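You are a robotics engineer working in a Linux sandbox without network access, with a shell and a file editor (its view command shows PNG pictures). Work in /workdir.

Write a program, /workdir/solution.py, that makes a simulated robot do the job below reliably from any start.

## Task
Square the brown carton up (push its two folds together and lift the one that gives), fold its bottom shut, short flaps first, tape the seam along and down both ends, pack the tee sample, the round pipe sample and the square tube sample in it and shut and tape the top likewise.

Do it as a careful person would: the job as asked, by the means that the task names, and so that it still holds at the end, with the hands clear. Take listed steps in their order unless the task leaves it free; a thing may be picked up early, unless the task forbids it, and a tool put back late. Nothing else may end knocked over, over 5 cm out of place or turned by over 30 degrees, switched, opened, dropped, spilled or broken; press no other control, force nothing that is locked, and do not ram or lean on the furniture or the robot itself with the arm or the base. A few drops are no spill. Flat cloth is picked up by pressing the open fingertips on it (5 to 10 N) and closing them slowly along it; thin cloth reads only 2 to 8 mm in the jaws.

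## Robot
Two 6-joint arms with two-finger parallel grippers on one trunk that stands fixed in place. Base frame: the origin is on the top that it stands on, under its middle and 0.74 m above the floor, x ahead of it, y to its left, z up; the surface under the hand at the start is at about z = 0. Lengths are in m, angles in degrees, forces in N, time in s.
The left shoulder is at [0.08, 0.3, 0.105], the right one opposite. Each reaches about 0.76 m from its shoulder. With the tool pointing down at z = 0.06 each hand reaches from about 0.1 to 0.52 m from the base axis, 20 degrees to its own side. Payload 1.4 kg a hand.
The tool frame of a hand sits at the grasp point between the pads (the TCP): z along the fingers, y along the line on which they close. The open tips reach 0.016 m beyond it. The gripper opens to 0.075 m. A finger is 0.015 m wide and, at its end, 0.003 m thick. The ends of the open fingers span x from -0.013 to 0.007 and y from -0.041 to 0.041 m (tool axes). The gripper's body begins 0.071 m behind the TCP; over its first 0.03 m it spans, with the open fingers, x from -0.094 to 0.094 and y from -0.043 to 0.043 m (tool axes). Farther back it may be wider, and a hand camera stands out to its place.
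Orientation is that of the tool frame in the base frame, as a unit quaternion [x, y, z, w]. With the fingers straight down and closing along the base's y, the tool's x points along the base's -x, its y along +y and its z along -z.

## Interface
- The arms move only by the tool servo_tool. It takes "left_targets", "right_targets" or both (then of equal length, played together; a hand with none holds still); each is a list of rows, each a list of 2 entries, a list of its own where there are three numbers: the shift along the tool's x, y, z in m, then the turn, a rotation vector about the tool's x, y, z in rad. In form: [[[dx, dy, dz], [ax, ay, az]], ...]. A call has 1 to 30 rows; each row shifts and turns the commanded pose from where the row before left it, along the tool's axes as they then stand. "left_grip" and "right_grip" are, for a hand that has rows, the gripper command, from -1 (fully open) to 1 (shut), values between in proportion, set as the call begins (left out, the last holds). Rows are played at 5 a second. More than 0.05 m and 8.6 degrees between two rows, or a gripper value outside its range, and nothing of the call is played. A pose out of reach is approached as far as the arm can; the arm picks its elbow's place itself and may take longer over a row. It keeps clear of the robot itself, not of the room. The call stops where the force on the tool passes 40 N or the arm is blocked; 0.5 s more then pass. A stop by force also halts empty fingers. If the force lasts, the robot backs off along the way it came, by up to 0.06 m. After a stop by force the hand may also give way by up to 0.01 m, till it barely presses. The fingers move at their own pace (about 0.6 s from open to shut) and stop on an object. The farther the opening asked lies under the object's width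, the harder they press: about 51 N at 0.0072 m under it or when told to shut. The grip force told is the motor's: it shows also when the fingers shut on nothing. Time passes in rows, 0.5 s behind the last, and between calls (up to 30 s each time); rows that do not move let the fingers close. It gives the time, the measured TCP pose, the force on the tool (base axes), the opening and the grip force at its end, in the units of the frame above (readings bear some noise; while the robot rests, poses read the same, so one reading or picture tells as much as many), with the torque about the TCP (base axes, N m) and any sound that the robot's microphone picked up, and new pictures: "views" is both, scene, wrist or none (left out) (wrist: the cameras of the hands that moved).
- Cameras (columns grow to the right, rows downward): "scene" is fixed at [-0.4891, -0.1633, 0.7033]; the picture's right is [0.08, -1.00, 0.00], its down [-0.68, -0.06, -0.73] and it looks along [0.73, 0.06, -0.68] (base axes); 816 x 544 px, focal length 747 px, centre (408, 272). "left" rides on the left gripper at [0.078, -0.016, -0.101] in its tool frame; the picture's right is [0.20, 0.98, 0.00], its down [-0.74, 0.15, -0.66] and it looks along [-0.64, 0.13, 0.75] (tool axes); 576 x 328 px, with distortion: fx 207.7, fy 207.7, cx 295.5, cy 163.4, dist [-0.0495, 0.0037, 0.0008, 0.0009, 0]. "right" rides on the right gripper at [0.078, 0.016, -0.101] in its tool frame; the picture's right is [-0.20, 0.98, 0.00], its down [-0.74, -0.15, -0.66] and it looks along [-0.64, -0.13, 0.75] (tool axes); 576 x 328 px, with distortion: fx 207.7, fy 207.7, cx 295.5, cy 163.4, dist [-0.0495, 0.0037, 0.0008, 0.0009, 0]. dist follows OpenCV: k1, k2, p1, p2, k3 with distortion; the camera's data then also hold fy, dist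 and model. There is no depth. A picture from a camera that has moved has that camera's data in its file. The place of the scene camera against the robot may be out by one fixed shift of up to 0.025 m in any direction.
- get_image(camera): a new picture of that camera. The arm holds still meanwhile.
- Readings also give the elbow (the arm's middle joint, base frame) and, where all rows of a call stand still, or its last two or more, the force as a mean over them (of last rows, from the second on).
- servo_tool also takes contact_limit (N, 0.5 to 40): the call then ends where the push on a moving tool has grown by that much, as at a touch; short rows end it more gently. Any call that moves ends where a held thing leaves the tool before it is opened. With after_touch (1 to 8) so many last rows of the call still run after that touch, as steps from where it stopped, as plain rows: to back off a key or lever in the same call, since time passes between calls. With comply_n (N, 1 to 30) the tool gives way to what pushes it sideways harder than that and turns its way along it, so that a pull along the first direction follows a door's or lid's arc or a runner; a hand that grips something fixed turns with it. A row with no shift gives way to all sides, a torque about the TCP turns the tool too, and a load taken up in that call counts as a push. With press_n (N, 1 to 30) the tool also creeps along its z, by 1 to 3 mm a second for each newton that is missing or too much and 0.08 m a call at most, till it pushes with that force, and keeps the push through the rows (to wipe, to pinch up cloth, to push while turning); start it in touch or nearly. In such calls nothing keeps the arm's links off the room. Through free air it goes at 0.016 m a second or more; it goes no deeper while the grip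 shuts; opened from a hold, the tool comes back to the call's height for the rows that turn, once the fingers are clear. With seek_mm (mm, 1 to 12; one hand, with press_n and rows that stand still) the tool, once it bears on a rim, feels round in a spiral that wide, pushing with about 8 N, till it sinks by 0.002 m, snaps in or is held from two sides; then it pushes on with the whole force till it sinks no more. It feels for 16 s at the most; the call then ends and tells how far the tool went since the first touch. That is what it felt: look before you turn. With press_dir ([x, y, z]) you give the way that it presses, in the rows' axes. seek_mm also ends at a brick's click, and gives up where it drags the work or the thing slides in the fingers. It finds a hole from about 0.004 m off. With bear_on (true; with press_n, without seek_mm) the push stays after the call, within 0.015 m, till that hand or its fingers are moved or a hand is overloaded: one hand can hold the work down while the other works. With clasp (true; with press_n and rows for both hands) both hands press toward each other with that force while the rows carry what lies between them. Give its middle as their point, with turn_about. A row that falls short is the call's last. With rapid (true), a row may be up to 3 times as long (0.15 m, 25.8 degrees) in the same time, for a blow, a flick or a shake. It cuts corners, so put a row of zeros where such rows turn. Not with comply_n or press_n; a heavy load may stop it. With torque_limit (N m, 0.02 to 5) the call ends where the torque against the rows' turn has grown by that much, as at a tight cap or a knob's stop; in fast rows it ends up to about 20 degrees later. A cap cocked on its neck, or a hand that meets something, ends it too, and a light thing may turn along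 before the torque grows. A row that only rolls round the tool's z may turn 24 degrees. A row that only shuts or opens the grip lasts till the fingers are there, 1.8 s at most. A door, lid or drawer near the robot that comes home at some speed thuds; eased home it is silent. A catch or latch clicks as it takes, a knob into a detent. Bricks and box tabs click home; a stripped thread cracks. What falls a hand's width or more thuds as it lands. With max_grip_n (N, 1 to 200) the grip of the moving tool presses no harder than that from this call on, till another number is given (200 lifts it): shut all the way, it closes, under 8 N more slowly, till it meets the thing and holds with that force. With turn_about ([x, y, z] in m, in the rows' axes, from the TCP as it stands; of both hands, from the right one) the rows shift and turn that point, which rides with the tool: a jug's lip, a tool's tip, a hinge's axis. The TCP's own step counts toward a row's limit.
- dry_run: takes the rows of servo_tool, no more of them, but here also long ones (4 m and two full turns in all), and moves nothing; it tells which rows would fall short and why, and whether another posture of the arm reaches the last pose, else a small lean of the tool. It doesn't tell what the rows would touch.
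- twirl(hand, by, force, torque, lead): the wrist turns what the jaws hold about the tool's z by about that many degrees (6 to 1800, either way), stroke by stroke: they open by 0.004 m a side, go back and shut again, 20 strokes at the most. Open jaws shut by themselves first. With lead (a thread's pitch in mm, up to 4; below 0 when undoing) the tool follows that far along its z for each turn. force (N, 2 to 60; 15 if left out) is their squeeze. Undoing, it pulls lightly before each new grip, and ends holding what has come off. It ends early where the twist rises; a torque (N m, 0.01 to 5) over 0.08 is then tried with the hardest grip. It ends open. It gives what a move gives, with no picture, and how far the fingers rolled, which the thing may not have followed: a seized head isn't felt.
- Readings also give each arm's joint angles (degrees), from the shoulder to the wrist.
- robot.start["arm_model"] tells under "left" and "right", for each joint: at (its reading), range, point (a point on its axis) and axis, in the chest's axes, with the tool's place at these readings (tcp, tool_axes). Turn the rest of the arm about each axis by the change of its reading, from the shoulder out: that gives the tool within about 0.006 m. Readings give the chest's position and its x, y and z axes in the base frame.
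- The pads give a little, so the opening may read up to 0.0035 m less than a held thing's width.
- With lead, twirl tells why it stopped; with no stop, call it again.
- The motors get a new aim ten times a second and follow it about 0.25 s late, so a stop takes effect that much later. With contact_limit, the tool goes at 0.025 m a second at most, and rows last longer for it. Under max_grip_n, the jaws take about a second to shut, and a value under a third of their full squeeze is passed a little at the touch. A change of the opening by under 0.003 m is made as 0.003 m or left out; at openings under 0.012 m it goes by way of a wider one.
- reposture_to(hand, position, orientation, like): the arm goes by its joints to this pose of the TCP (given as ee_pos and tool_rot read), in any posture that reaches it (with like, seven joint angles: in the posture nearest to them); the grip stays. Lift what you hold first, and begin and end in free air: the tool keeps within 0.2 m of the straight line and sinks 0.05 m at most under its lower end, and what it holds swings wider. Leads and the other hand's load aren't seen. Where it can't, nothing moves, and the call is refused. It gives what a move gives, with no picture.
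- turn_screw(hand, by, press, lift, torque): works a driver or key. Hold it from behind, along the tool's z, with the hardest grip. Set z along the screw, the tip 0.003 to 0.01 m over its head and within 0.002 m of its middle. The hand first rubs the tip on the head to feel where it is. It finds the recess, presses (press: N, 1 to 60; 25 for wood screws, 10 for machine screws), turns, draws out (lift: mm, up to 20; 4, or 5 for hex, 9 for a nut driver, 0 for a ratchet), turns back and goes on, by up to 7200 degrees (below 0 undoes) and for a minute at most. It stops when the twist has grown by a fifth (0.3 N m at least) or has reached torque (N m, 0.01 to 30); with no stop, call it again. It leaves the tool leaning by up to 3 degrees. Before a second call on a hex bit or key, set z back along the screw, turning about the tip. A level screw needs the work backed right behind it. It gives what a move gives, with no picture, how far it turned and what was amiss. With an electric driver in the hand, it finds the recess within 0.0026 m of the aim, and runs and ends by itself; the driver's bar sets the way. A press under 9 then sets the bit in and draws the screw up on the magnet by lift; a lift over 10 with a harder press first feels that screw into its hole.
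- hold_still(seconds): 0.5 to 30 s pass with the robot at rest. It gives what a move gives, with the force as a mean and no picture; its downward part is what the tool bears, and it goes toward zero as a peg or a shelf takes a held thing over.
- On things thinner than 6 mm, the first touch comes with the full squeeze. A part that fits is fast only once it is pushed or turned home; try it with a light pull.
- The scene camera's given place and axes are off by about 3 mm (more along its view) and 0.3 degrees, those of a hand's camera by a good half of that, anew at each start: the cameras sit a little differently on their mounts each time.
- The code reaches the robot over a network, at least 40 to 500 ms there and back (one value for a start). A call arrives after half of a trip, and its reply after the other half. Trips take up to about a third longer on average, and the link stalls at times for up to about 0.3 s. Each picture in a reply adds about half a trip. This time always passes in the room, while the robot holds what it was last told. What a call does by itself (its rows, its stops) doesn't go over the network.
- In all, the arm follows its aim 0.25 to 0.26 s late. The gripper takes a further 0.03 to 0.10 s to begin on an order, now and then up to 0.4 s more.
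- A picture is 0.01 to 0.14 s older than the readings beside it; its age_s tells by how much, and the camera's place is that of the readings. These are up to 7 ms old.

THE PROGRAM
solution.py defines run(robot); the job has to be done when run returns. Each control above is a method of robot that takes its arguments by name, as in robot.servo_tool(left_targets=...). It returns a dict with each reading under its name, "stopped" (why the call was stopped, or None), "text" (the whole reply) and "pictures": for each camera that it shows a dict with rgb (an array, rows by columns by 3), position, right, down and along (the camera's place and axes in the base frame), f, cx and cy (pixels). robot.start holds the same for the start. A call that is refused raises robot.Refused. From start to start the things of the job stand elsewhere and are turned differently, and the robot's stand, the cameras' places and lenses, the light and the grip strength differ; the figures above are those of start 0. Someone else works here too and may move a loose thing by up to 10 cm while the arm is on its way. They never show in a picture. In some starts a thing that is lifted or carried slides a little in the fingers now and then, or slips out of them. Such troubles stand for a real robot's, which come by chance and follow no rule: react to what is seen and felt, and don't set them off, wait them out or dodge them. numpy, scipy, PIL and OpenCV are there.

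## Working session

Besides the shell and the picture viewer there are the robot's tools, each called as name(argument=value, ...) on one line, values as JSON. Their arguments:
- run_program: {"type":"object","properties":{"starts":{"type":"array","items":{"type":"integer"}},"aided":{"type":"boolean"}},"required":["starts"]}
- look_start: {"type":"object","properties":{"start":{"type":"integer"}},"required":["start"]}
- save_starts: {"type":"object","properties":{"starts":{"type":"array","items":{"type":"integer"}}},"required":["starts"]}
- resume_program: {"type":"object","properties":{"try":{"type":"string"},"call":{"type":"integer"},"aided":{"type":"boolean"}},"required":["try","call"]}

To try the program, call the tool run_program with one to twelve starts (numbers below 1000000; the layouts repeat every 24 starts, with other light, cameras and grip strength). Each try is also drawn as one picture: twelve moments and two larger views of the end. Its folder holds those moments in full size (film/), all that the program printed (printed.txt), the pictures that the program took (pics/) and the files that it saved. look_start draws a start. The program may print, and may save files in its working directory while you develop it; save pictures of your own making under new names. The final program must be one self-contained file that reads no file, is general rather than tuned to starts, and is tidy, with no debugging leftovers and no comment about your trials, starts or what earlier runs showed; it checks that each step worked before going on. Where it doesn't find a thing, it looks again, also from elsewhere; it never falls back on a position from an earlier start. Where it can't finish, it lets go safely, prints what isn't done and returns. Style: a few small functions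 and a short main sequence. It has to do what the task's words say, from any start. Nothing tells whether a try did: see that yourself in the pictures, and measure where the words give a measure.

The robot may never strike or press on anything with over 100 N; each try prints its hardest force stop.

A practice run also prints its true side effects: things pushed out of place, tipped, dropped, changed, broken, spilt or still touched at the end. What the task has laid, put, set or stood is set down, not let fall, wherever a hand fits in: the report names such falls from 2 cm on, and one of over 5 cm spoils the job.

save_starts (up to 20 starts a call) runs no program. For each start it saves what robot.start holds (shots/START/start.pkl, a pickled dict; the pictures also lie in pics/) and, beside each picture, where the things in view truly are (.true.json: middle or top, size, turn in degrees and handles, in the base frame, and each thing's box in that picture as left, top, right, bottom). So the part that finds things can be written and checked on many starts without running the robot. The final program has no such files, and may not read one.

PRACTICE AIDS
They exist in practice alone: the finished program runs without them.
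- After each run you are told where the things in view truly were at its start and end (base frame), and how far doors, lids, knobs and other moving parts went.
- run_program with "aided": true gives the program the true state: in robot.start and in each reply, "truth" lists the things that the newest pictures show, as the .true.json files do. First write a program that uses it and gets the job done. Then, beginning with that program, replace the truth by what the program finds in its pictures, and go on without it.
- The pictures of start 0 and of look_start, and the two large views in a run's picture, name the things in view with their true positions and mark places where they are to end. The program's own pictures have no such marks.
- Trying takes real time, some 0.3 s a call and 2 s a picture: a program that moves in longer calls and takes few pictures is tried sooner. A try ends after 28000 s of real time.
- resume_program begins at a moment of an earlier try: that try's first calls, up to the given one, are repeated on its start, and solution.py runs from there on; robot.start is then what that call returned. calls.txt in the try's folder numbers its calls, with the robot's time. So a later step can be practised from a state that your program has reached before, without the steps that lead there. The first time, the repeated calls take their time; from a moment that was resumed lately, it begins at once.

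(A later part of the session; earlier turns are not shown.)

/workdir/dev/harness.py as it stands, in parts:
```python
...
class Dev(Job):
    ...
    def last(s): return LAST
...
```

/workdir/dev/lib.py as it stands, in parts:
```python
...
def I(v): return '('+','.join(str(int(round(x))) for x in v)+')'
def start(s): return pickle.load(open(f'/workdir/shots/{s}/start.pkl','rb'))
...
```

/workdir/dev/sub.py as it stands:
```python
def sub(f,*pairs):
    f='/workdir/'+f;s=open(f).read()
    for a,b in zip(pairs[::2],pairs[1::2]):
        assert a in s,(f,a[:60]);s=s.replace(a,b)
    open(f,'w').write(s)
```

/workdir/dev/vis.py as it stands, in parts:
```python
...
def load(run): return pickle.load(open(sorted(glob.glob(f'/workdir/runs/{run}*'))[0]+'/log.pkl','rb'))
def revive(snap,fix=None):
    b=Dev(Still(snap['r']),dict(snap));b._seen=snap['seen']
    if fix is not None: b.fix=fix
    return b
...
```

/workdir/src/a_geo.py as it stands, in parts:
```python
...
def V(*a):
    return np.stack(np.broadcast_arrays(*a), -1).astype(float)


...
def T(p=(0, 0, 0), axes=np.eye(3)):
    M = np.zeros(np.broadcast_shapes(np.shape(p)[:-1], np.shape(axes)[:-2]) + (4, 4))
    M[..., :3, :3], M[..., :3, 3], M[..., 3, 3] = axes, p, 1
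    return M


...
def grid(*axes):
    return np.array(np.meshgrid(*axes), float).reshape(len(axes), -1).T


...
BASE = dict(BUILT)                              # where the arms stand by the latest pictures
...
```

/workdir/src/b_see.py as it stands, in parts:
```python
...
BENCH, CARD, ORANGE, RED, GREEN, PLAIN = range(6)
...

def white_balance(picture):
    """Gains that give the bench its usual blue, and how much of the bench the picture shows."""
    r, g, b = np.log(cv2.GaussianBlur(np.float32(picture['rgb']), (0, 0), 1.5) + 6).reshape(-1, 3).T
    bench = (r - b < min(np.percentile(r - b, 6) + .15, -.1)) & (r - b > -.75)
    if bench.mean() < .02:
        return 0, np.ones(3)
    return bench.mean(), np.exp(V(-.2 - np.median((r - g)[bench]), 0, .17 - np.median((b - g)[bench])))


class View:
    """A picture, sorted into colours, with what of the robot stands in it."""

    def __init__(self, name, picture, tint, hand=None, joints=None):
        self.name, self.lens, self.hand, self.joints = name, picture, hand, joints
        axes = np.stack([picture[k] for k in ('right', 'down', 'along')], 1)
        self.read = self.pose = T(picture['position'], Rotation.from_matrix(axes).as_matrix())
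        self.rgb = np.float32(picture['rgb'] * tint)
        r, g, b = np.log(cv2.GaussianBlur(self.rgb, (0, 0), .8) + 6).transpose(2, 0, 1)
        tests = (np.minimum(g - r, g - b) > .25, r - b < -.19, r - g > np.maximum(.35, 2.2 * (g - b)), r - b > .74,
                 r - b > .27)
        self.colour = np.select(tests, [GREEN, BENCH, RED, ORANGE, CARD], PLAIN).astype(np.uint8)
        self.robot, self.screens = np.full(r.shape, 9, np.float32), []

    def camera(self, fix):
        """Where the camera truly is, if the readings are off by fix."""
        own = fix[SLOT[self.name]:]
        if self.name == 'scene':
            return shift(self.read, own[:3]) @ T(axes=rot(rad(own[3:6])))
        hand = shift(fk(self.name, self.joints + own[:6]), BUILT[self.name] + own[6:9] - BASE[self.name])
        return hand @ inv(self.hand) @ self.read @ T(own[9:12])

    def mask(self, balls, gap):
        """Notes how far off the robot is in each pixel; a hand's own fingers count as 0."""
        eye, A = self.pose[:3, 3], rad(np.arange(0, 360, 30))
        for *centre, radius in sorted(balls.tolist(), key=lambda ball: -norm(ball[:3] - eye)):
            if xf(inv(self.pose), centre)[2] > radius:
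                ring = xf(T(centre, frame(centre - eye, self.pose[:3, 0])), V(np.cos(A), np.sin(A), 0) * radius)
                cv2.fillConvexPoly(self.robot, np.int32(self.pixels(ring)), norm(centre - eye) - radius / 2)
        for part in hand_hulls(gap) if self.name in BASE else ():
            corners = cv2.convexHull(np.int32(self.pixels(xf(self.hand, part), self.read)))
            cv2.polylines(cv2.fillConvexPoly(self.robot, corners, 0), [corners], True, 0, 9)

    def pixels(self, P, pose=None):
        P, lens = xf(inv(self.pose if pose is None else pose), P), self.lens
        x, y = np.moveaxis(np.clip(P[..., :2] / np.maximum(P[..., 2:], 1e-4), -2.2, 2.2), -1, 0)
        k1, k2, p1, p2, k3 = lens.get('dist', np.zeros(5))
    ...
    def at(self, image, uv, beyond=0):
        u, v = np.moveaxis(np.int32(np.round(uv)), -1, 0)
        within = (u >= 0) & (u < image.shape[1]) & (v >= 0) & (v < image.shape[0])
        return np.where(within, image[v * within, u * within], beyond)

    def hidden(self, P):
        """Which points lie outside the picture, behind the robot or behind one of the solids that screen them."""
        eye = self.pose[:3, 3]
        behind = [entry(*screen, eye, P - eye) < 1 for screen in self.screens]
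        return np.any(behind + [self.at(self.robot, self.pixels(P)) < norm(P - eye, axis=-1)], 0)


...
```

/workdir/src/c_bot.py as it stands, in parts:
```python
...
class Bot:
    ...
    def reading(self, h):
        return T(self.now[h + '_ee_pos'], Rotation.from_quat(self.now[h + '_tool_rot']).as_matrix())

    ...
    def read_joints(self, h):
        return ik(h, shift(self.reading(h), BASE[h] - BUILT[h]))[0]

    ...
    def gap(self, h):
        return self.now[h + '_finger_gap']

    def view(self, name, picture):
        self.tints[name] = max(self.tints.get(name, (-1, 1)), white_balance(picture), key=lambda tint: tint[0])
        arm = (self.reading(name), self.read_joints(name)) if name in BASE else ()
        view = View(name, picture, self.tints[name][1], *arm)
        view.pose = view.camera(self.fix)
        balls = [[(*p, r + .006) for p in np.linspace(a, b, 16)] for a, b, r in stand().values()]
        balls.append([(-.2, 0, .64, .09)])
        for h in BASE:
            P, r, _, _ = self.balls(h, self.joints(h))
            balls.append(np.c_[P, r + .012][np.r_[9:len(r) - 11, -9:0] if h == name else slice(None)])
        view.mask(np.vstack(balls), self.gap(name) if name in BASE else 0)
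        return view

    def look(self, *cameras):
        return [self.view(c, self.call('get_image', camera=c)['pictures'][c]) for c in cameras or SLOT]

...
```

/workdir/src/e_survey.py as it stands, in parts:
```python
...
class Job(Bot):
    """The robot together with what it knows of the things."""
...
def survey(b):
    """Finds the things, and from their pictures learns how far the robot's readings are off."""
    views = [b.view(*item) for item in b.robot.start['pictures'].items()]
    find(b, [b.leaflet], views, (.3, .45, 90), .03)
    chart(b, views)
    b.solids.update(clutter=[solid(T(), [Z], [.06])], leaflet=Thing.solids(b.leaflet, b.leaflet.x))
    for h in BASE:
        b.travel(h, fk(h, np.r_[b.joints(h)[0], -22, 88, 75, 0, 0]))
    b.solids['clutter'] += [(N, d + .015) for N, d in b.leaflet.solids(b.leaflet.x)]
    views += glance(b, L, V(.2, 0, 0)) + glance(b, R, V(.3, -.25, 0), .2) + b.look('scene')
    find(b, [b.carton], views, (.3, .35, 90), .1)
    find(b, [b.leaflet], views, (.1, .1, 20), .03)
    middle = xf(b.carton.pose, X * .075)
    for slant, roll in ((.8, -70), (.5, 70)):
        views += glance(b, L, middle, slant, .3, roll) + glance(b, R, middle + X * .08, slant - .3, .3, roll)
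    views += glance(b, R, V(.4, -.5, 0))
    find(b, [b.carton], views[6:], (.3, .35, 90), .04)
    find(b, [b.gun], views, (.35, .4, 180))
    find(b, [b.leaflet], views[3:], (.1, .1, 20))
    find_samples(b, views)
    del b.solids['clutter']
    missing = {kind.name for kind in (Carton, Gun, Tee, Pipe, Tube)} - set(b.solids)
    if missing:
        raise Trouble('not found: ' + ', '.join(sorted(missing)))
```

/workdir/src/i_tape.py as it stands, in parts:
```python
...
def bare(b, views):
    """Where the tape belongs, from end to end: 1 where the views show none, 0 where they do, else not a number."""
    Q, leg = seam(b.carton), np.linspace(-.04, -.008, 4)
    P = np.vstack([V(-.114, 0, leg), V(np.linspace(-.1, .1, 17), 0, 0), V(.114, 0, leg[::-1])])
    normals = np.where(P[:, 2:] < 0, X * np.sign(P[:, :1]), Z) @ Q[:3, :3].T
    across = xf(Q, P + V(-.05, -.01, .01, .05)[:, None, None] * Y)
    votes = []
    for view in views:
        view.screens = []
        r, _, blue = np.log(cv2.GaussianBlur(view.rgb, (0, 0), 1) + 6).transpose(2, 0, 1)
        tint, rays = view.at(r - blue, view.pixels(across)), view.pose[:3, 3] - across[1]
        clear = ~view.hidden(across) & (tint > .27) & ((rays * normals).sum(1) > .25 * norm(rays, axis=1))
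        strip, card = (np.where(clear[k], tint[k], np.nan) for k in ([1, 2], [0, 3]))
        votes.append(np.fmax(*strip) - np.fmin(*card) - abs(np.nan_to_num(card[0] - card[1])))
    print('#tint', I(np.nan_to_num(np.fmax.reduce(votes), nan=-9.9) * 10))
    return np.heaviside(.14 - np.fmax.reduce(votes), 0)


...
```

```bash
cd /workdir && cat src/j_bench.py src/k_pack.py src/y_main.py; cat dev/harness.py; cat mk.sh
```

```text
# ---------------------------------------------------------------- making room on the bench

FOOT = grid(np.linspace(-.21, .21, 15), (-.096, 0, .096), [.015])     # of the leaflet
HOOK = V(.153, -.052, .053)     # the rim of the gun's roller


def leaflet_room(b, M, P, radii=0):
    """How far the leaflet, at the poses M, stays from these balls."""
    return outside(xf(inv(M), P), radii, b.leaflet.solids(np.zeros(3)))


def by_edge(h, M, up, pitch, off=0):
    """Jaws on the side edge of the leaflet's face."""
    return M @ Leaflet.parts[0] @ T(V(.2 * SIDE[h], 0, up), pointing(180 * (h == R), pitch)) @ T(Z * -off)


def move_leaflet(b, need, usual, span):
    """Takes the leaflet by an edge and slides it to a pose near the usual one for which need(pose) is above 0."""
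    def room(h, x, y, yaw, up, pitch):
        M = flat(x, y, yaw)
        hand = [by_edge(h, place, up, pitch, off) for place in (b.leaflet.pose, M) for off in (0, .04)]
        return np.min([need(M), b.fit(h, hand, ('leaflet', 'arm'), .03) * 5 + .01,
                       outside(xf(M, FOOT), 0, b.obstacles(['leaflet'])) * 5], 0)

    def plan():
        choices = [(h, choose(lambda *x: room(h, *x), (*usual, .13, 15), (*span, .1, 13), .02)) for h in BASE]
        choice[:] = h, x = max(choices, key=lambda c: min(room(c[0], *c[1]), .015) - .03 * norm(c[1][:2] - usual[:2]))
        print('#leaflet', h, I(x * V(1000, 1000, 1, 1000, 1)), round(float(room(h, *x)), 3))
        return {h: by_edge(h, b.leaflet.pose, *x[3:], .04)}

    choice = []
    approach(b, b.leaflet, plan, {L: .03, R: .03})
    (h, x), start = choice, b.leaflet.pose
    b.move(h, by_edge(h, start, *x[3:], .035))
    b.settle(h)
    b.move(h, by_edge(h, start, *x[3:]), .01)
    b.settle(h)
    b.grip(h, 1)
    b.say('edge', h)
    if b.leaflet.home is None:
        b.leaflet.home = b.leaflet.x.copy()
    b.follow({h: [by_edge(h, M, *x[3:]) for M in line(start, flat(*x[:3]), .01, 1.5)]})
    b.say('slid', h)
    b.relax(h)
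    b.leaflet.x = x[:3]
    note(b, b.leaflet)
    b.grip(h, jaws(.03))
    b.move(h, by_edge(h, b.leaflet.pose, *x[3:], .04), .01)
    see(b, b.leaflet, least=.45)


def rake(b, thing):
    """Draws a far sample nearer with the nose of the gun that the right hand holds."""
    def hook(turn, lean, drawn, z):
        head = deg(np.arctan2(*(p - BASE[R])[1::-1]))
        u = rz(head + turn)[..., 0]
        behind = abs(u @ thing.pose[:3, :3]) @ thing.half + .022 - drawn
        axes = rz(head) @ ry(90 - lean) @ rx(180) @ rz(9)
        return T(p + u * behind[..., None] + Z * z, axes) @ T(-HOOK) @ inv(b.held[1])

    def room(turn, first, last, drawn):
        poses = [hook(turn, *at, z) for at in ((first, 0), (last, drawn)) for z in (.005, .07)]
        lane = p + Z * .01 + V(1, .7, .4)[:, None] * (poses[2] - poses[0])[..., None, :3, 3]
        return np.minimum(b.fit(R, poses, (thing.name, 'arm')), outside(lane, .02, b.obstacles([thing.name])))

    p = thing.pose[:3, 3]
    turn, first, last, drawn = x = choose(room, (0, 18, 10, np.clip(distance(thing) - .5, .11, .17)), (35, 22, 25, .05), .015)
    print('#rake', thing.name, I(x * V(1, 1, 1, 1000)), round(float(room(*x)), 3))
    if room(*x) < -.01:
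        return
    bring(b, {R: hook(turn, first, 0, .08)})
    b.say('hover', R)
    b.move(R, hook(turn, first, 0, .04), .006)
    z = (b.touch(R, hook(turn, first, 0, 0), .025) - hook(turn, first, 0, 0))[2, 3]
    b.say(f'hook {z:.3f}', R)
    if z < .022:
        b.move(R, hook(turn, first, 0, z + .004))
        b.move(R, hook(turn, last, drawn, z + .004), .006)
        b.say('raked', R)
        thing.x[:2] -= (drawn - .02) * unit((hook(turn, 0, 0, 0) - hook(turn, 0, .1, 0))[:2, 3])
        note(b, thing)
    b.nudge(R, Z * .06, .006)


def draw_near(b, zone=()):
    """Rakes the samples till the right hand reaches them all."""
    for _ in range(4):
        far = out_of_reach(b)
        if not far:
            return
        pick(b, b.gun)
        check_hold(b)
        for thing in far:
            rake(b, thing)
        put(b, free_spot(b, b.gun.x, (.35, .35, 90), zone)[0])
        for thing in far:
            inspect(b, thing)


def foreseen(b):
    """The robot as it will be when the carton stands open for packing."""
    carton = b.carton if b.carton.height == UPRIGHT else b.carton.but(FOLDING, 90, np.zeros(4), height=UPRIGHT, lower=SHUT)
    return unladen(b, carton=carton.solids(carton.x))


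def bring_closer(b, thing, zone=()):
    """Sets a sample down outside the zone, if possible where it can be taken straight from above."""
    others = [other for other in (b.gun, *b.samples.values()) if other is not thing]
    if best_grasp(b, thing)[0] < 0:
        _, grasp, x = best_grasp(b, thing, skip=[other.name for other in others])
        P, radii, _, _ = b.balls(R, ik(R, thing.pose @ grasp.pose(*x))[0], grasp.opening)
        for other in others:
            set_aside(b, other, [*zone, *[box(T(p), [-r - .015] * 3, [r + .015] * 3) for p, r in zip(P, radii)]])
    pick(b, thing)
    usual, later = (.5, -.35, yaw_of(b.pose(R) @ b.held[1])), foreseen(b)
    for again in ([g.pose(*g.usual) for g in thing.grasps(True)], [inv(b.held[1])]):
        spot, room = free_spot(b, usual, (.25, .35, 90), zone, lambda pose: np.max(
            [grasp_room(later, thing, pose @ M, .06) for M in again], 0) - .006)
        if room > 0:
            break
    put(b, spot)
    see(b, thing, least=.5)


def work_zone(b):
    """The part of the bench that the carton is going to pass over, with room for the right hand at its end."""
    def area(M, x0, x1, y0, y1):
        return box(M, (x0, y0, -1), (x1, y1, 1))

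    flats = [lerp(b.carton.pose, OPENING, t) for t in (.2, .6, 1)]
    tubes = [lerp(OPENING, TIPPING, t) for t in (.5, 1)] + [FOLDING, TAPING]
    return ([area(M, -.12, .265, -.13, .13) for M in flats] + [area(OPENING, .2, .32, -.1, .06)]
            + [area(M, -.12, .12, -.13, .13) for M in tubes] + [area(M, 0, .2, -.07, .07) for M in tubes])


def distance(thing):
    return norm(thing.x[:2] - BASE[R][:2])


def out_of_reach(b):
    """The samples that lie too far off for the right hand, the nearest first."""
    return [thing for thing in sorted(b.samples.values(), key=distance)
            if distance(thing) > .53 and best_grasp(unladen(b), thing, skip=(Gun.name, *b.samples))[0] < .007]


def arm_room(b):
    """Balls that fill the arms where they come near the leaflet: at the carton, and out at the samples."""
    hands = [(L, anchor(OPENING)), (L, on_top(b.carton.but(TAPING, height=UPRIGHT), -.035, .06, 0, -42, 45))]
    lanes = []
    for thing in b.samples.values():
        room, grasp, x = best_grasp(b, thing, skip=list(b.solids))
        if room < .007:
            lanes.append((np.linspace(BASE[R], V(*thing.x[:2], .06), 12), [.06] * 12))
        elif distance(thing) > .45:
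            hands.append((R, thing.pose @ grasp.pose(*x)))
    return [np.concatenate(part) for part in zip(*[b.balls(h, ik(h, M)[0], 0)[:2] for h, M in hands], *lanes)]


def make_room(b):
    """Gets the leaflet and the small things out of the carton's way, and the samples within reach."""
    def need(M):
        return np.minimum(leaflet_room(b, M, *arms), outside(xf(M, FOOT), 0, zone) + .006)

    arms, zone = arm_room(b), work_zone(b)
    for least in (-.007, -.015):
        if need(b.leaflet.pose) < least:
            move_leaflet(b, need, b.leaflet.x, (.3, .3, 35))
    b.mark('leaflet')
    draw_near(b, zone)
    set_aside(b, b.gun, zone)
    zone.append(solid(T(), [-Y], [.12]))
    for thing in sorted(b.samples.values(), key=distance):
        if within(thing, zone[:-1]) or best_grasp(foreseen(b), thing, skip=(Gun.name, *b.samples))[0] < .002:
            bring_closer(b, thing, zone)


def astray(thing):
    return thing.home is not None and (V(*dist(thing.pose, flat(*thing.home))) > (.035, 20)).any()


def tidy(b):
    """Puts back what was moved, first sliding the carton from the leaflet's place, and takes the hands away."""
    def room(x, y, yaw):
        C = flat(x, y, yaw)
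        P = xf(C, grid(np.linspace(-.114, .114, 5), (-.08, .08), (0, .1)))
        pins = [pin_room(b, h, [C @ T(Z * .07)], usual, ('carton', 'arm', 'leaflet')) for h, usual in PINS.items()]
        return np.min([leaflet_room(b, flat(*b.leaflet.home), P) + .015, clearance(b, P, ('carton', 'leaflet'))] + pins, 0)

    for _ in range(3):
        if astray(see(b, b.gun)):
            pick(b, b.gun)
            put(b, free_spot(b, b.gun.home, (.02, .02, 12))[0])
        if astray(b.leaflet):
            slide(b, flat(*choose(room, b.carton.x[:3], (.15, .15, 35), .015)))
            corners = marks(b.carton.shapes, b.carton.poses(b.carton.x))
            move_leaflet(b, lambda M: leaflet_room(b, M, corners) + .01, b.leaflet.home, (.02, .02, 14))
    for h in BASE:
        withdraw(b, h)
    if astray(b.gun) or astray(b.leaflet):
        raise Trouble('not everything is back in its place')


# ---------------------------------------------------------------- packing

BERTHS = {Tee: (.047, 10), Pipe: (-.047, 0), Tube: (.005, 0)}     # across the carton, and how the hand leans there


def fetch(b, thing):
    """Takes a sample straight from above. One that lies too far off for that is first set down nearer."""
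    for _ in range(3):
        see(b, thing, least=.5)
        if best_grasp(b, thing, True)[0] > .002:
            return pick(b, thing, True)
        if best_grasp(b, thing, skip=(Gun.name, *b.samples))[0] < -.002:
            draw_near(b)
        bring_closer(b, thing)
    raise Trouble(f'the {thing.name} cannot be taken from above')


def pack(b, kind):
    """Sets a sample down in the middle of the carton's length, where the short flaps will pass over it."""
    def inside(y, z, lean):
        return b.carton.pose @ T((0, y, z), rx(lean) @ pointing(0, 90))

    thing, (y, lean) = b.samples[kind.name], BERTHS[kind]
    withdraw(b, L)
    fetch(b, thing)
    approach(b, b.carton, lambda: {R: inside(.005, .24, 19)})
    b.settle(R)
    M = inside(y, .007, lean) @ T(-b.held[1][:3, 3] * (0, 1, 1))
    way = [inside(.005, .24, 19), inside(.005, .17, 8), inside(0, .125, 0), shift(M, Z * .045)]
    for pose in way:
        b.move(R, pose, .015)
        b.settle(R)
        b.say('in', R)
    lower(b, M)
    if dist(b.pose(R), M)[0] > .016:
        raise Trouble(f'the {thing.name} does not go down into the carton')
    release(b, .009)
    del b.samples[thing.name], b.solids[thing.name]
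    for pose in way[::-1]:
        b.move(R, pose, .015)


# ---------------------------------------------------------------- the job

STEPS = (('finding the things', survey), ('making room', make_room), ('squaring the carton up', square_up),
         ('turning it bottom up', turn_bottom_up), ('folding its bottom', shut), ('taping its bottom', tape),
         ('turning it upright', turn_upright), ('packing the tee', lambda b: pack(b, Tee)),
         ('packing the pipe', lambda b: pack(b, Pipe)), ('packing the tube', lambda b: pack(b, Tube)),
         ('folding its top', shut), ('taping its top', tape), ('putting things back', tidy))


def let_go(b):
    """Takes the force off, backs the hands away and sets down what the right one holds."""
    b.relax(L, R)
    if b.held and b.gap(R) < .002:
        release(b, .03)
    for h in BASE:
        with suppress(Trouble):
            b.goal[h] = b.pose(h)
            if not (h == R and b.held) and b.now[h + '_gripper_force'] > 10 and b.gap(h) > .0005:
                b.grip(h, jaws(min(b.gap(h) + .02, .075)))
            b.move(h, backed(b.goal[h], .025), .01)
    with suppress(Trouble):
        withdraw(b, L)
    with suppress(Trouble):
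        if b.held:
            put(b, free_spot(b, b.held[0].x, (.1, .1, 45))[0])
        withdraw(b, R)


def attempt(b, step):
    """Does a step, up to three times over; gives the last trouble if it never worked."""
    for again in range(3):
        try:
            if again and step is not survey:
                b.carton = see(b, b.carton)
            return step(b)
        except Trouble as why:
            trouble = why
            b.oops(why)
            let_go(b)
    return trouble


def job(b):
    for i, (name, step) in enumerate(STEPS):
        if i < b.done: continue
        trouble = attempt(b, step)
        if trouble:
            print(f'Not done: {", ".join(name for name, _ in STEPS[i:])} ({trouble}).')
            return
        b.done = i + 1; b.mark(f's{i}')
        if i == b.last: return
    print('The carton is packed and taped.')

# ---- development harness (not part of the final program)
import pickle,time,base64,zlib,traceback
np.set_printoptions(precision=4,suppress=True,linewidth=200)
def I(v): return '('+','.join(str(int(round(x))) for x in v)+')'
MM=V(1000,1000,1)
def pack_(o):
    if isinstance(o,Thing): return ('THING',type(o).__name__,{k:pack_(v) for k,v in o.__dict__.items() if k not in('shapes',)})
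    if isinstance(o,dict): return {k:pack_(v) for k,v in o.items()}
    if isinstance(o,list): return [pack_(v) for v in o]
    if isinstance(o,tuple) and o and isinstance(o[0],Thing): return [pack_(v) for v in o]
    return o
def unpack(o):
    if isinstance(o,tuple) and len(o)==3 and isinstance(o[0],str) and o[0]=='THING': t=globals()[o[1]].__new__(globals()[o[1]]);t.__dict__.update(unpack(o[2]));return t
    if isinstance(o,dict): return {k:unpack(v) for k,v in o.items()}
    if isinstance(o,list): return [unpack(v) for v in o]
    return o
class Dev(Job):
    done=0
    @property
    def last(s): return LAST
    def oops(s,e):
        print('TROUBLE',f'#{s.n}',e,[f'{f.name}:{f.lineno}' for f in traceback.extract_tb(e.__traceback__)][1:-1]);s._oops=getattr(s,'_oops',0)+1
        if s._oops>OOPS: raise KeyError('enough')
    def __init__(s,robot,state=None):
        Job.__init__(s,robot);s.n=0;s.truth={};s._log=[];s._views=[];s._marks={}
        if state and state['bias'][L].ndim==1: state['bias']={h:np.zeros((2,6)) for h in BASE}
        if state: state.pop('r',0);state.pop('seen',0);s.__dict__.update(unpack(state));BASE.update({h:BUILT[h]+s.fix[SLOT[h]+6:][:3] for h in BASE})
        if s.held: s.held=(s.samples.get(s.held[0].name,s.gun),s.held[1])
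        s.note(s.now)
    def note(s,r):
        if 'truth' not in r and 'time' not in r: return
        s._seen={t['name']:t for t in r.get('truth',[]) or []};s.truth.update(s._seen)
    def snap(s):
        d=pack_({k:v for k,v in s.__dict__.items() if k not in('robot','now') and not k.startswith('_')})
        d['seen']=s._seen;d['r']={k:v for k,v in s.now.items() if k not in('pictures','truth','text')};return pickle.loads(pickle.dumps(d))
    def mark(s,name): s._marks[name]=s.snap();print(f'== {name} @{s.n} t{s.now["time"]:.0f}',carton_state(s))
    def call(s,control,**a):
        if s.now['time']>TCAP: raise KeyError('enough time')
        r=Job.call(s,control,**a);s.n+=1;s.note(r)
        msg=[l for l in r.get('text','').split('\n') if 'out of reach' in l or 'stopped' in l or 'sound' in l or ('heard' in l and 'rip' not in l and 'snap' not in l)]
        if control=='dry_run' and ('short by' in r['text'] or not hasattr(s,'_dry')): s._dry=1;print('   dry',r['text'][:200].replace('\n',' '));msg=0
        if msg: print(f'   >>#{s.n}',[l[:40]+'..'+l[-110:] if len(l)>160 else l for l in msg])
        s._log.append(pickle.loads(pickle.dumps(dict(n=s.n,seen=s._seen,r={k:v for k,v in s.now.items() if k not in('pictures','truth','text')},goal=s.goal,fix=s.fix,push=s.push,sent=s.sent,side=s.side,bias=s.bias))));return r
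    def view(s,name,picture):
        v=Job.view(s,name,picture);v.n=s.n
        if SAVE: s._views.append((s.n,name,dict(picture,rgb=cv2.imencode('.png',picture['rgb'])[1]),dict(s.snap(),bare=0,inland=0)))
        return v
    def play(s,paths,grips=(),**o):
        for h,p in paths.items():
            q,m=ik(h,p)
            if m.min()<0: print('! reach',h,I(q[m.argmin()]),round(m.min(),1),int(m.argmin()),len(p))
            keep=s.load[h];s.load[h]=keep[:0];c=s.room(h,q,skip=[k for k in s.solids if k not in('leaflet','wall')]+['arm'],tips=.05).min();s.load[h]=keep
            if c<-.005: print(f'! room #{s.n}',h,round(c,3))
        Job.play(s,paths,grips)
    def force(s,h): return np.array(s.now.get(h+'_mean force',s.now[h+'_wrist_force']))
    def say(s,tag,*hs):
        print(f'#{s.n} {tag}',*[f'|{h[0]} p{I(s.pose(h)[:3,3]*1000)} e{I((s.pose(h)-s.goal[h])[:3,3]*1000)} a{I(deg(rotvec(s.pose(h)[:3,:3]@s.goal[h][:3,:3].T)))} F{I(s.force(h))} g{s.gap(h)*1000:.0f}' for h in hs],carton_state(s))
    def gunsay(s,Q,a,roller):
        o='';t=s._seen.get('red tape gun');M=cpose(s) if s._seen and 'MOCK' not in globals() else None
        if t and M is not None:
            n=M[:3,2]*np.sign(M[:3,2]@Q[:3,1]);c,h=[(V(*p)-M[:3,3])@n for p in(t['centre'],t['handles'][0])];o=f'Y{(c+1.57*(c-h))*1000:.0f} lean{deg((h-c)/.092):.0f} d{I(Q[:3,:3].T@(t["centre"]-xf(s.pose(R)@s.held[1],Z*.029))*1000)} C{I(xf(inv(Q),M[:3,3])[:2]*1000)}{wrap(yaw_of(M)-yaw_of(Q),180):.0f}'
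        snd=[l for l in s.now.get('text','').split('\n') if l.startswith('heard')]
        print(f'#{s.n}',I(V(*a)*(1000,1000,1,1,1)),'ro',I(xf(inv(Q)@s.pose(R),roller)*1000),'F',I(Q[:3,:3].T@s.force(R)),o,*[l[7:] for l in snd])
SAVE=True;LAST=99;OOPS=5;TCAP=2900
def part(b,n): return b._seen.get(('brown carton '+n).strip())
def W(b):
    for k in('left','right','back'):
        t=part(b,k+' wall')
        if t: return 180-t['now'] if k=='back' else t['now']
    return 90
def cpose(b):
    """true pose of the carton: origin mid of the walls, x to the right wall, y to the top, z to the back wall"""
    w=rad(W(b));s=V(np.cos(w),0,np.sin(w));n=V(s[2],0,-s[0])
    Q={'left wall':(V(-.11,0,0)-n*.002,n),'right wall':(V(.11,0,0)+n*.002,-n),'back wall':(s*.075+V(0,0,.002),V(0,0,-1)),'':(-s*.075-V(0,0,.002),V(0,0,1))};P={k:v[0] for k,v in Q.items()}
    for w,(p,n) in Q.items():
        w=w.split(' ')[0] or 'front'
        for e,k in(('top',1),('bottom',-1)):
            t=part(b,f'{w} {e} flap')
            if t: a=rad(t['now']);P[f'{w} {e} flap']=p+n*.0375*np.sin(a)+V(0,k*((.0465 if w in('left','right') else .0505)+.0375*np.cos(a)),0)
    K=[k for k in P if part(b,k)]
    if len(K)<3: return None
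    A=np.array([P[k] for k in K],float);B=np.array([part(b,k)['centre'] for k in K])
    r=Rotation.align_vectors(B-B.mean(0),A-A.mean(0))[0].as_matrix();return T(B.mean(0)-r@A.mean(0),r)
def carton_state(b):
    if 'MOCK' in globals() or not b._seen: return ''
    g=lambda n:(f"{part(b,n)['now']:.0f}" if part(b,n) else '?');o=f'W{W(b):.1f}'
    for e in('bottom','top'):
        f='/'.join(g(f'{w} {e} flap') for w in('left','right','front','back'))
        if f.strip('-0?/'): o+=' '+e[0].upper()+f
    M=cpose(b)
    if M is not None: o+=f" C{I(M[:3,3]*1000)}{I(Rotation.from_matrix(M[:3,:3]).as_euler('ZYX',degrees=True))}"
    return o
def true_x(b,t):
    if t.name=='carton':
        M=cpose(b)
        if M is None: return None
        w=W(b) if (M[2,2]>.7 or M[2,1]>.7) else 180-W(b)
        p=M[:3,3]-(0 if t.height else M[:3,0]*.075*np.cos(rad(w)));return V(*p[:2],yaw_of(M),w)
    k=[v for n,v in b._seen.items() if t.name in n and not t.name=='carton']
    return V(*k[0]['centre'][:2],k[0].get('yaw',0)) if k else None
_find=find
def find(b,ts,views,*a,**k):
    t0=time.time();ok=t=_find(b,ts,views,*a,**k)
    if not ok: print(f'#{b.n} NOT FOUND {ts[0].name} {len(views)}v');return ok
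    x=true_x(b,t)
    if VERB: print(f'#{b.n} find {t.name} {len(views)}v {t.share:.2f} {I(t.x*np.r_[MM,[1]*(len(t.x)-3)]) if t.name=="carton" else I(t.x*MM)}',f'g{ts.index(t)}'*(len(ts)>1),'' if x is None else f'err {I((t.x[:2]-x[:2])*1000)}{I(wrap(t.x[2:len(x)]-x[2:],180))}')
    return ok
VERB=True
def run(robot):
    st=None
    if 'STATES' in globals():
        S=[pickle.loads(zlib.decompress(base64.b64decode(x))) for x in STATES];st=min(S,key=lambda s:abs(s['r']['time']-robot.start['time'])+norm(np.subtract(s['r']['right_ee_pos'],robot.start['right_ee_pos'])))
    b=Dev(robot,st)
    try: job(b)
    except Trouble as e: print('TROUBLE',e,[f'{f.name}:{f.lineno}' for f in traceback.extract_tb(e.__traceback__)][1:-1])
    except Exception as e: print('ENOUGH' if 'enough' in str(e) else traceback.format_exc())
    b.mark('end');pickle.dump({'log':b._log,'views':b._views,'marks':b._marks},open('log.pkl','wb'));print('\n'+' '*2500)
_identify=identify
def identify(b,p,views):
    k=_identify(b,p,views);print('#ID',I(p*1000),*[f'{t.share:.2f}' for t in k],I(max(k,key=lambda t:t.share).x*MM));return k
#!/bin/bash
# mk.sh [-r RUN MARK] files...   (RUN = prefix of run dirs; states of all its starts are embedded)
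cd /workdir; cat src/[a-y]_*.py dev/harness.py > solution.py
if [ "$1" = -r ]; then python3 - "$2" "$3" >> solution.py <<'P'
import sys,glob,pickle,zlib,base64
o=[]
for d in sorted(x for p in sys.argv[1].split(',') for x in glob.glob('/workdir/runs/'+p+'*')):
    s=pickle.load(open(d+'/log.pkl','rb'))['marks'].get(sys.argv[2])
    if s: o.append(base64.b64encode(zlib.compress(pickle.dumps(s))));print(d.split('/')[-1],'call',s['n'],file=sys.stderr)
print('STATES=%r'%o)
P
shift 3; fi
cat "$@" >> solution.py; python3 -c "import ast;ast.parse(open('/workdir/solution.py').read())"
```

```bash
cd /workdir && cat dev/off.py; cat dev/wb.py; cat dev/vw.py; cat dev/show.py; ls runs | tail -14
```

```text
exec(open('/workdir/dev/vis.py').read())
LAYOUT=pickle.load(open('/workdir/dev/layouts.pkl','rb'))
def world(k):
    b=Dev(Still(start(k)));ly=LAYOUT[k]
    for t in(b.leaflet,b.gun,b.carton): t.x[:3]=ly[t.name];b.solids[t.name]=t.solids(t.x)
    for c in(Tee,Pipe,Tube): t=c(*ly[c.name]);b.samples[t.name]=t;b.solids[t.name]=t.solids(t.x)
    g=ly['tape gun'];sq=abs(g[2]-5)<1;n=V(1,0,0) if sq else V(.707,.707,0);b.solids['wall']=[solid(T(),[-n],[-(.66 if sq else n[:2]@g[:2]+.51)])]
    u=V(n[1],-n[0],0);v0=.68 if sq else n[:2]@g[:2]+.535;b.bench=solid(T(),[n,-n,u],[v0,.75-v0,u[:2]@g[:2]+.42])
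    b.goal={h:fk(h,REST[h]) for h in BASE};b.loose=('carton','tape gun','arm','others',*b.samples);return b
def why(b,h,M,skip=(),gap=0):
    q,m=ik(h,M);P,r,s,e=b.balls(h,q,gap);r=r.copy();d={k:v.min() for k,v in off_stand(P,r).items() if k!=h}
    d['own']=np.minimum(off_stand(P,r)[h],to_segment(P,s,e)-.039-r)[:-11].min()-.005;r[:2]-=.03;d['table']=(P[:,2]-r).min()+.008
    d.update({k:outside(P,r,v) for k,v in b.solids.items() if k not in skip});k=min(d,key=d.get)
    return f'{I(q)} m{m:.0f} {k} {d[k]*1000:.0f}'
exec(open('/workdir/dev/top.py').read())
exec(open('/workdir/dev/vis.py').read())
import glob
for d in sorted(glob.glob('/workdir/runs/086*')):
    vs=pickle.load(open(d+'/log.pkl','rb'))['views'];last={};o={}
    for n,name,p,s in vs:
        w,t=s['tints'][name]
        if name not in last or abs(np.log(t/last[name])).max()>.04: o.setdefault(name,[]).append(f'{n}:{w:.2f}{I(np.log(t[::2])*100)}');last[name]=t
    print(d[-8:],*[k[0]+' '+' '.join(v) for k,v in o.items()],sep=' | ')
# vw.py RUN call,call.. : montage of the raw views of those calls
import sys,pickle,glob,cv2,numpy as np
lg=pickle.load(open(sorted(glob.glob('/workdir/runs/'+sys.argv[1]+'*'))[0]+'/log.pkl','rb'));ns=eval('list('+sys.argv[2]+')' if 'range' in sys.argv[2] else sys.argv[2]+',')
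ims=[]
for n,name,p,_ in lg['views']:
    if n in ns:
        im=cv2.imdecode(p['rgb'],1)[...,::-1].copy()
        if name=='scene': im=cv2.resize(im[60:470,150:816] if len(sys.argv)<4 else im,(576,328),interpolation=cv2.INTER_AREA)
        cv2.putText(im,f'{n} {name}',(4,14),0,.5,(0,255,255),1);ims.append(im)
c=2 if len(ims)in(2,4) else 3
while len(ims)%c: ims.append(ims[0]*0)
cv2.imwrite('/workdir/viz/a.png',np.vstack([np.hstack(ims[i:i+c]) for i in range(0,len(ims),c)]))
# show.py RUN THING call,call,.. : fit the thing in those views and draw it
exec(open('/workdir/dev/off.py').read())
lg=load(sys.argv[1]);ns=eval(sys.argv[3]+',');es=[e for e in lg['views'] if e[0] in ns];b=revive(es[-1][3]);vs=[review(e,b.fix) for e in es]
t=getattr(b,sys.argv[2],None) or [s for k,s in b.samples.items() if sys.argv[2] in k][0]
if len(sys.argv)>4: exec(sys.argv[4])
share,x,fix,_=seek(b,t,vs,(.13,.13,30),.02);print(share,x,t.x);t.x=x
for v in vs: v.pose=v.camera(fix)
ims=[cv2.resize(draw(v,[t],1),(576,328)) if v.name!='scene' else draw(v,[t],2,(576,328)) for v in vs]
while len(ims)%3: ims.append(ims[0]*0)
cv2.imwrite('/workdir/viz/a.png',np.vstack([np.hstack(ims[i:i+3]) for i in range(0,len(ims),3)]))
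085_start10
085_start12
086_start0
086_start1
086_start11
086_start13
086_start19
086_start2
086_start23
086_start3
086_start4
086_start5
086_start6
086_start9
```

```bash
cd /workdir && cat dev/vis.py; python3 dev/wb.py
```

```text
exec(open('/workdir/dev/lib.py').read())
exec(open('/workdir/dev/harness.py').read())
class Still:
    def __init__(s,r): s.start=r
def load(run): return pickle.load(open(sorted(glob.glob(f'/workdir/runs/{run}*'))[0]+'/log.pkl','rb'))
def revive(snap,fix=None):
    b=Dev(Still(snap['r']),dict(snap));b._seen=snap['seen']
    if fix is not None: b.fix=fix
    return b
def review(e,fix=None,tints=None):
    n,name,p,snap=e;b=revive(snap,fix)
    if tints: b.tints=tints
    v=Job.view(b,name,dict(p,rgb=cv2.imdecode(p['rgb'],1)));v.n=n;return v
PAL=np.uint8([(200,100,0),(60,120,170),(0,160,255),(0,0,255),(0,255,0),(220,220,220)])
def draw(v,things,zoom=1,crop=False):
    im=np.uint8(255*np.clip(v.rgb[:,:,::-1]/255,0,1)**.8).copy();im[v.robot<9]=im[v.robot<9]*.7
    im=cv2.resize(im,None,fx=zoom,fy=zoom,interpolation=cv2.INTER_CUBIC)
    for t in things:
        keep,mine,uv,out=outline(v,t.shapes,t.poses(t.x))
        if len(keep):
            off,ok=borders(v,uv,out,mine,4)
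            for p,o,k in zip(uv,off,ok): cv2.circle(im,tuple(np.int32(((p+.5)*zoom-.5)*8)),10,(0,255,0) if k and abs(o)<2 else (0,0,255),-1,16,3)
    if crop: t=things[0];c=v.pixels(marks(t.shapes,t.poses(t.x)).mean(0))*zoom;im=cv2.getRectSubPix(im,crop,(int(c[0]),int(c[1])))
    cv2.putText(im,f'{v.n}{v.name[0]}',(3,16),0,.6,(0,255,255),2);return im
6_start0 | s 0:0.36(-2,2) | r 0:0.40(-3,3) | l 0:0.13(0,1)
6_start1 | s 0:0.28(2,1) | r 0:0.27(-1,3) | l 0:0.25(-2,1)
_start11 | s 0:0.26(5,1) | r 0:0.43(0,2) | l 0:0.45(-2,5)
_start13 | s 0:0.29(1,-1) | r 0:0.29(-2,2) | l 0:0.16(4,-1)
_start19 | s 0:0.22(2,0) | r 0:0.28(2,0) | l 0:0.29(0,1)
6_start2 | s 0:0.34(-2,0) | r 0:0.42(-2,0) | l 0:0.26(-2,1)
_start23 | s 0:0.20(-3,3) | r 0:0.33(-5,3) | l 0:0.24(4,-1) 60:0.48(-14,11)
6_start3 | s 0:0.22(1,-2) | r 0:0.38(1,-2) | l 0:0.13(3,-3) 76:0.43(-16,9) 209:0.45(3,-3)
6_start4 | s 0:0.32(-3,5) | r 0:0.40(-1,4) | l 0:0.12(-9,11)
6_start5 | s 0:0.26(1,-3) | r 0:0.40(3,-4) 252:0.68(-16,9) | l 0:0.12(10,-6) 274:0.64(-11,8)
6_start6 | s 0:0.28(1,7) | r 0:0.38(-3,7) | l 0:0.09(4,5)
6_start9 | s 0:0.36(-4,8) | r 0:0.45(-1,8) | l 0:0.19(1,3)
```

```bash
cd /workdir && cat > /tmp/e1.py <<'E'
exec(open('dev/sub.py').read())
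sub('src/b_see.py','''def white_balance(picture):
    """Gains that give the bench its usual blue, and how much of the bench the picture shows."""
    r, g, b = np.log(cv2.GaussianBlur(np.float32(picture['rgb']), (0, 0), 1.5) + 6).reshape(-1, 3).T
    bench = (r - b < min(np.percentile(r - b, 6) + .15, -.1)) & (r - b > -.75)
    if bench.mean() < .02:
        return 0, np.ones(3)
    return bench.mean(), np.exp(V(-.2 - np.median((r - g)[bench]), 0, .17 - np.median((b - g)[bench])))


class View:
    """A picture, sorted into colours, with what of the robot stands in it."""

    def __init__(self, name, picture, tint, hand=None, joints=None):
        self.name, self.lens, self.hand, self.joints = name, picture, hand, joints
        axes = np.stack([picture[k] for k in ('right', 'down', 'along')], 1)
        self.read = self.pose = T(picture['position'], Rotation.from_matrix(axes).as_matrix())
        self.rgb = np.float32(picture['rgb'] * tint)
        r, g, b = np.log(cv2.GaussianBlur(self.rgb, (0, 0), .8) + 6).transpose(2, 0, 1)
        tests = (np.minimum(g - r, g - b) > .25, r - b < -.19, r - g > np.maximum(.35, 2.2 * (g - b)), r - b > .74,
                 r - b > .27)
        self.colour = np.select(tests, [GREEN, BENCH, RED, ORANGE, CARD], PLAIN).astype(np.uint8)
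        self.robot, self.screens = np.full(r.shape, 9, np.float32), []
''','''class View:
    """A picture, sorted into colours, with what of the robot stands in it."""

    def __init__(self, name, picture, hand=None, joints=None):
        self.name, self.lens, self.hand, self.joints = name, picture, hand, joints
        axes = np.stack([picture[k] for k in ('right', 'down', 'along')], 1)
        self.read = self.pose = T(picture['position'], Rotation.from_matrix(axes).as_matrix())
        self.rgb = np.float32(picture['rgb'])
        self.robot, self.screens = np.full(self.rgb.shape[:2], 9, np.float32), []

    def logs(self, blur):
        return np.log(cv2.GaussianBlur(self.rgb, (0, 0), blur) + 6).transpose(2, 0, 1)

    def white_balance(self):
        """How much of the bench before the robot the picture shows, and gains that give it its usual blue."""
        P = grid(np.arange(.2, .55, .005), np.arange(-.5, .1, .005), [0])
        r, g, b = (self.at(channel, self.pixels(P[~self.hidden(P)])) for channel in self.logs(1.5))
        bench = (r - b < min(np.percentile(np.r_[r - b, 0], 15) + .15, -.15)) & (r - b > -.75)
        if not bench.any():
            return 0, np.ones(3)
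        return bench.sum() / len(P), np.exp(V(-.2 - np.median((r - g)[bench]), 0, .17 - np.median((b - g)[bench])))

    def sort(self, gains):
        self.rgb *= gains
        r, g, b = self.logs(.8)
        tests = (np.minimum(g - r, g - b) > .25, r - b < -.19, r - g > np.maximum(.35, 2.2 * (g - b)), r - b > .74,
                 r - b > .27)
        self.colour = np.select(tests, [GREEN, BENCH, RED, ORANGE, CARD], PLAIN).astype(np.uint8)
''')
sub('src/c_bot.py','''        self.tints[name] = max(self.tints.get(name, (-1, 1)), white_balance(picture), key=lambda tint: tint[0])
        arm = (self.reading(name), self.read_joints(name)) if name in BASE else ()
        view = View(name, picture, self.tints[name][1], *arm)
''','''        view = View(name, picture, *((self.reading(name), self.read_joints(name)) if name in BASE else ()))
''','''        view.mask(np.vstack(balls), self.gap(name) if name in BASE else 0)
''','''        view.mask(np.vstack(balls), self.gap(name) if name in BASE else 0)
        known = self.tints.get(name, (.1, self.tints.get('scene', (0, 1))[1]))
        self.tints[name] = max(known, view.white_balance(), key=lambda tint: tint[0])
        view.sort(self.tints[name][1])
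''')
sub('src/i_tape.py','''np.log(cv2.GaussianBlur(view.rgb, (0, 0), 1) + 6).transpose(2, 0, 1)''','view.logs(1)')
sub('src/e_survey.py',"[b.view(*item) for item in b.robot.start['pictures'].items()]","[b.view(name, b.robot.start['pictures'][name]) for name in ('scene', R, L)]")
E
python3 /tmp/e1.py; cat dev/lib.py; cat > dev/wb.py <<'E'
exec(open('/workdir/dev/vis.py').read())
import glob
for d in sorted(glob.glob('/workdir/runs/086*')):
    vs=pickle.load(open(d+'/log.pkl','rb'))['views'];tints={};last={};o={}
    for e in vs[:110]:
        n,name,p,s=e;b=revive(s);b.tints=tints;Job.view(b,name,dict(p,rgb=cv2.imdecode(p['rgb'],1)))
        w,t=tints[name];t=t*np.ones(3)
        if name not in last or abs(np.log(t/last[name])).max()>.02: o.setdefault(name,[]).append(f'{n}:{w:.2f}{I(np.log(t[::2])*100)}');last[name]=t
    print(d[-8:],*[k[0]+' '+' '.join(v) for k,v in o.items()],sep=' | ')
E
time python3 dev/wb.py
```

```text
import sys,json,os,glob,pickle,time
for f in sorted(glob.glob('/workdir/src/[a-y]_*.py')): exec(open(f).read())
np.set_printoptions(precision=4,suppress=True,linewidth=200)
def I(v): return '('+','.join(str(int(round(x))) for x in v)+')'
def start(s): return pickle.load(open(f'/workdir/shots/{s}/start.pkl','rb'))
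def things(s,c): return {t['name']:t for t in json.load(open(f'/workdir/shots/{s}/pics/000_{c}.true.json'))['things']}
def truth(s): return {**things(s,'scene'),**things(s,'left'),**things(s,'right')}
def loadpic(path):
    p={k:(np.array(v) if isinstance(v,list) else v) for k,v in json.load(open(path[:-4]+'.json')).items()}
    p['rgb']=cv2.imread(path)[:,:,::-1].copy();return p
def tile(ims,n,path='/workdir/viz/a.png',scale=1):
    h=max(i.shape[0] for i in ims);w=max(i.shape[1] for i in ims)
    ims=[cv2.copyMakeBorder(i,0,h-i.shape[0],0,w-i.shape[1],0) for i in ims]
    while len(ims)%n: ims.append(ims[0]*0)
    o=np.vstack([np.hstack(ims[i:i+n]) for i in range(0,len(ims),n)])
    if scale!=1:o=cv2.resize(o,None,fx=scale,fy=scale,interpolation=cv2.INTER_AREA if scale<1 else cv2.INTER_CUBIC)
    cv2.imwrite(path,o)
LAY=[s for s in range(24) if s!=21]
def campose(p): return T(p['position'],Rotation.from_matrix(np.stack([p['right'],p['down'],p['along']],1)).as_matrix())
def proj(pic,K,P):
    P=xf(inv(K),P);x=P[...,0]/P[...,2];y=P[...,1]/P[...,2]
    if 'dist' in pic:
        k1,k2,p1,p2,k3=pic['dist'];r=x*x+y*y;f=1+k1*r+k2*r*r+k3*r**3
        x,y=x*f+2*p1*x*y+p2*(r+2*x*x),y*f+p1*(r+2*y*y)+2*p2*x*y
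    return np.stack([pic['f']*x+pic['cx'],pic.get('fy',pic['f'])*y+pic['cy']],-1)
6_start0 | s 0:0.35(-3,2) | r 0:0.24(-3,4) | l 0:0.10(-3,2)
6_start1 | s 0:0.34(1,2) | r 0:0.22(-1,3) | l 0:0.10(1,2) 5:0.13(-2,1)
_start11 | s 0:0.51(5,2) | r 0:0.18(-1,3) 83:0.44(-3,4) | l 0:0.10(-2,5) 53:0.32(-4,6)
_start13 | s 0:0.25(1,-1) | r 0:0.23(-2,2) | l 0:0.10(1,-1) 5:0.14(4,-1)
_start19 | s 0:0.24(2,1) | r 0:0.23(2,0) | l 0:0.10(2,1)
6_start2 | s 0:0.29(-3,0) | r 0:0.29(-2,0) | l 0:0.10(-3,0) 33:0.23(-5,2) 78:0.30(-2,0)
_start23 | s 0:0.14(-4,3) | r 0:0.20(-5,3) | l 0:0.10(-4,3) 35:0.12(2,1) 108:0.22(4,-1)
6_start3 | s 0:0.26(0,-1) | r 0:0.24(1,-2) | l 0:0.10(0,-1) 5:0.17(3,-3)
6_start4 | s 0:0.34(-4,5) | r 0:0.23(-2,5) | l 0:0.10(-4,5) 11:0.13(-9,11)
6_start5 | s 0:0.29(1,-3) | r 0:0.24(3,-4) | l 0:0.10(1,-3) 5:0.22(9,-5)
6_start6 | s 0:0.24(1,8) | r 0:0.23(-2,7) | l 0:0.10(1,8) 12:0.21(3,6)
6_start9 | s 0:0.35(-5,8) | r 0:0.30(-1,8) | l 0:0.10(-5,8) 5:0.14(0,4)
real	0m37.353s
user	0m35.400s
sys	0m0.865s
```

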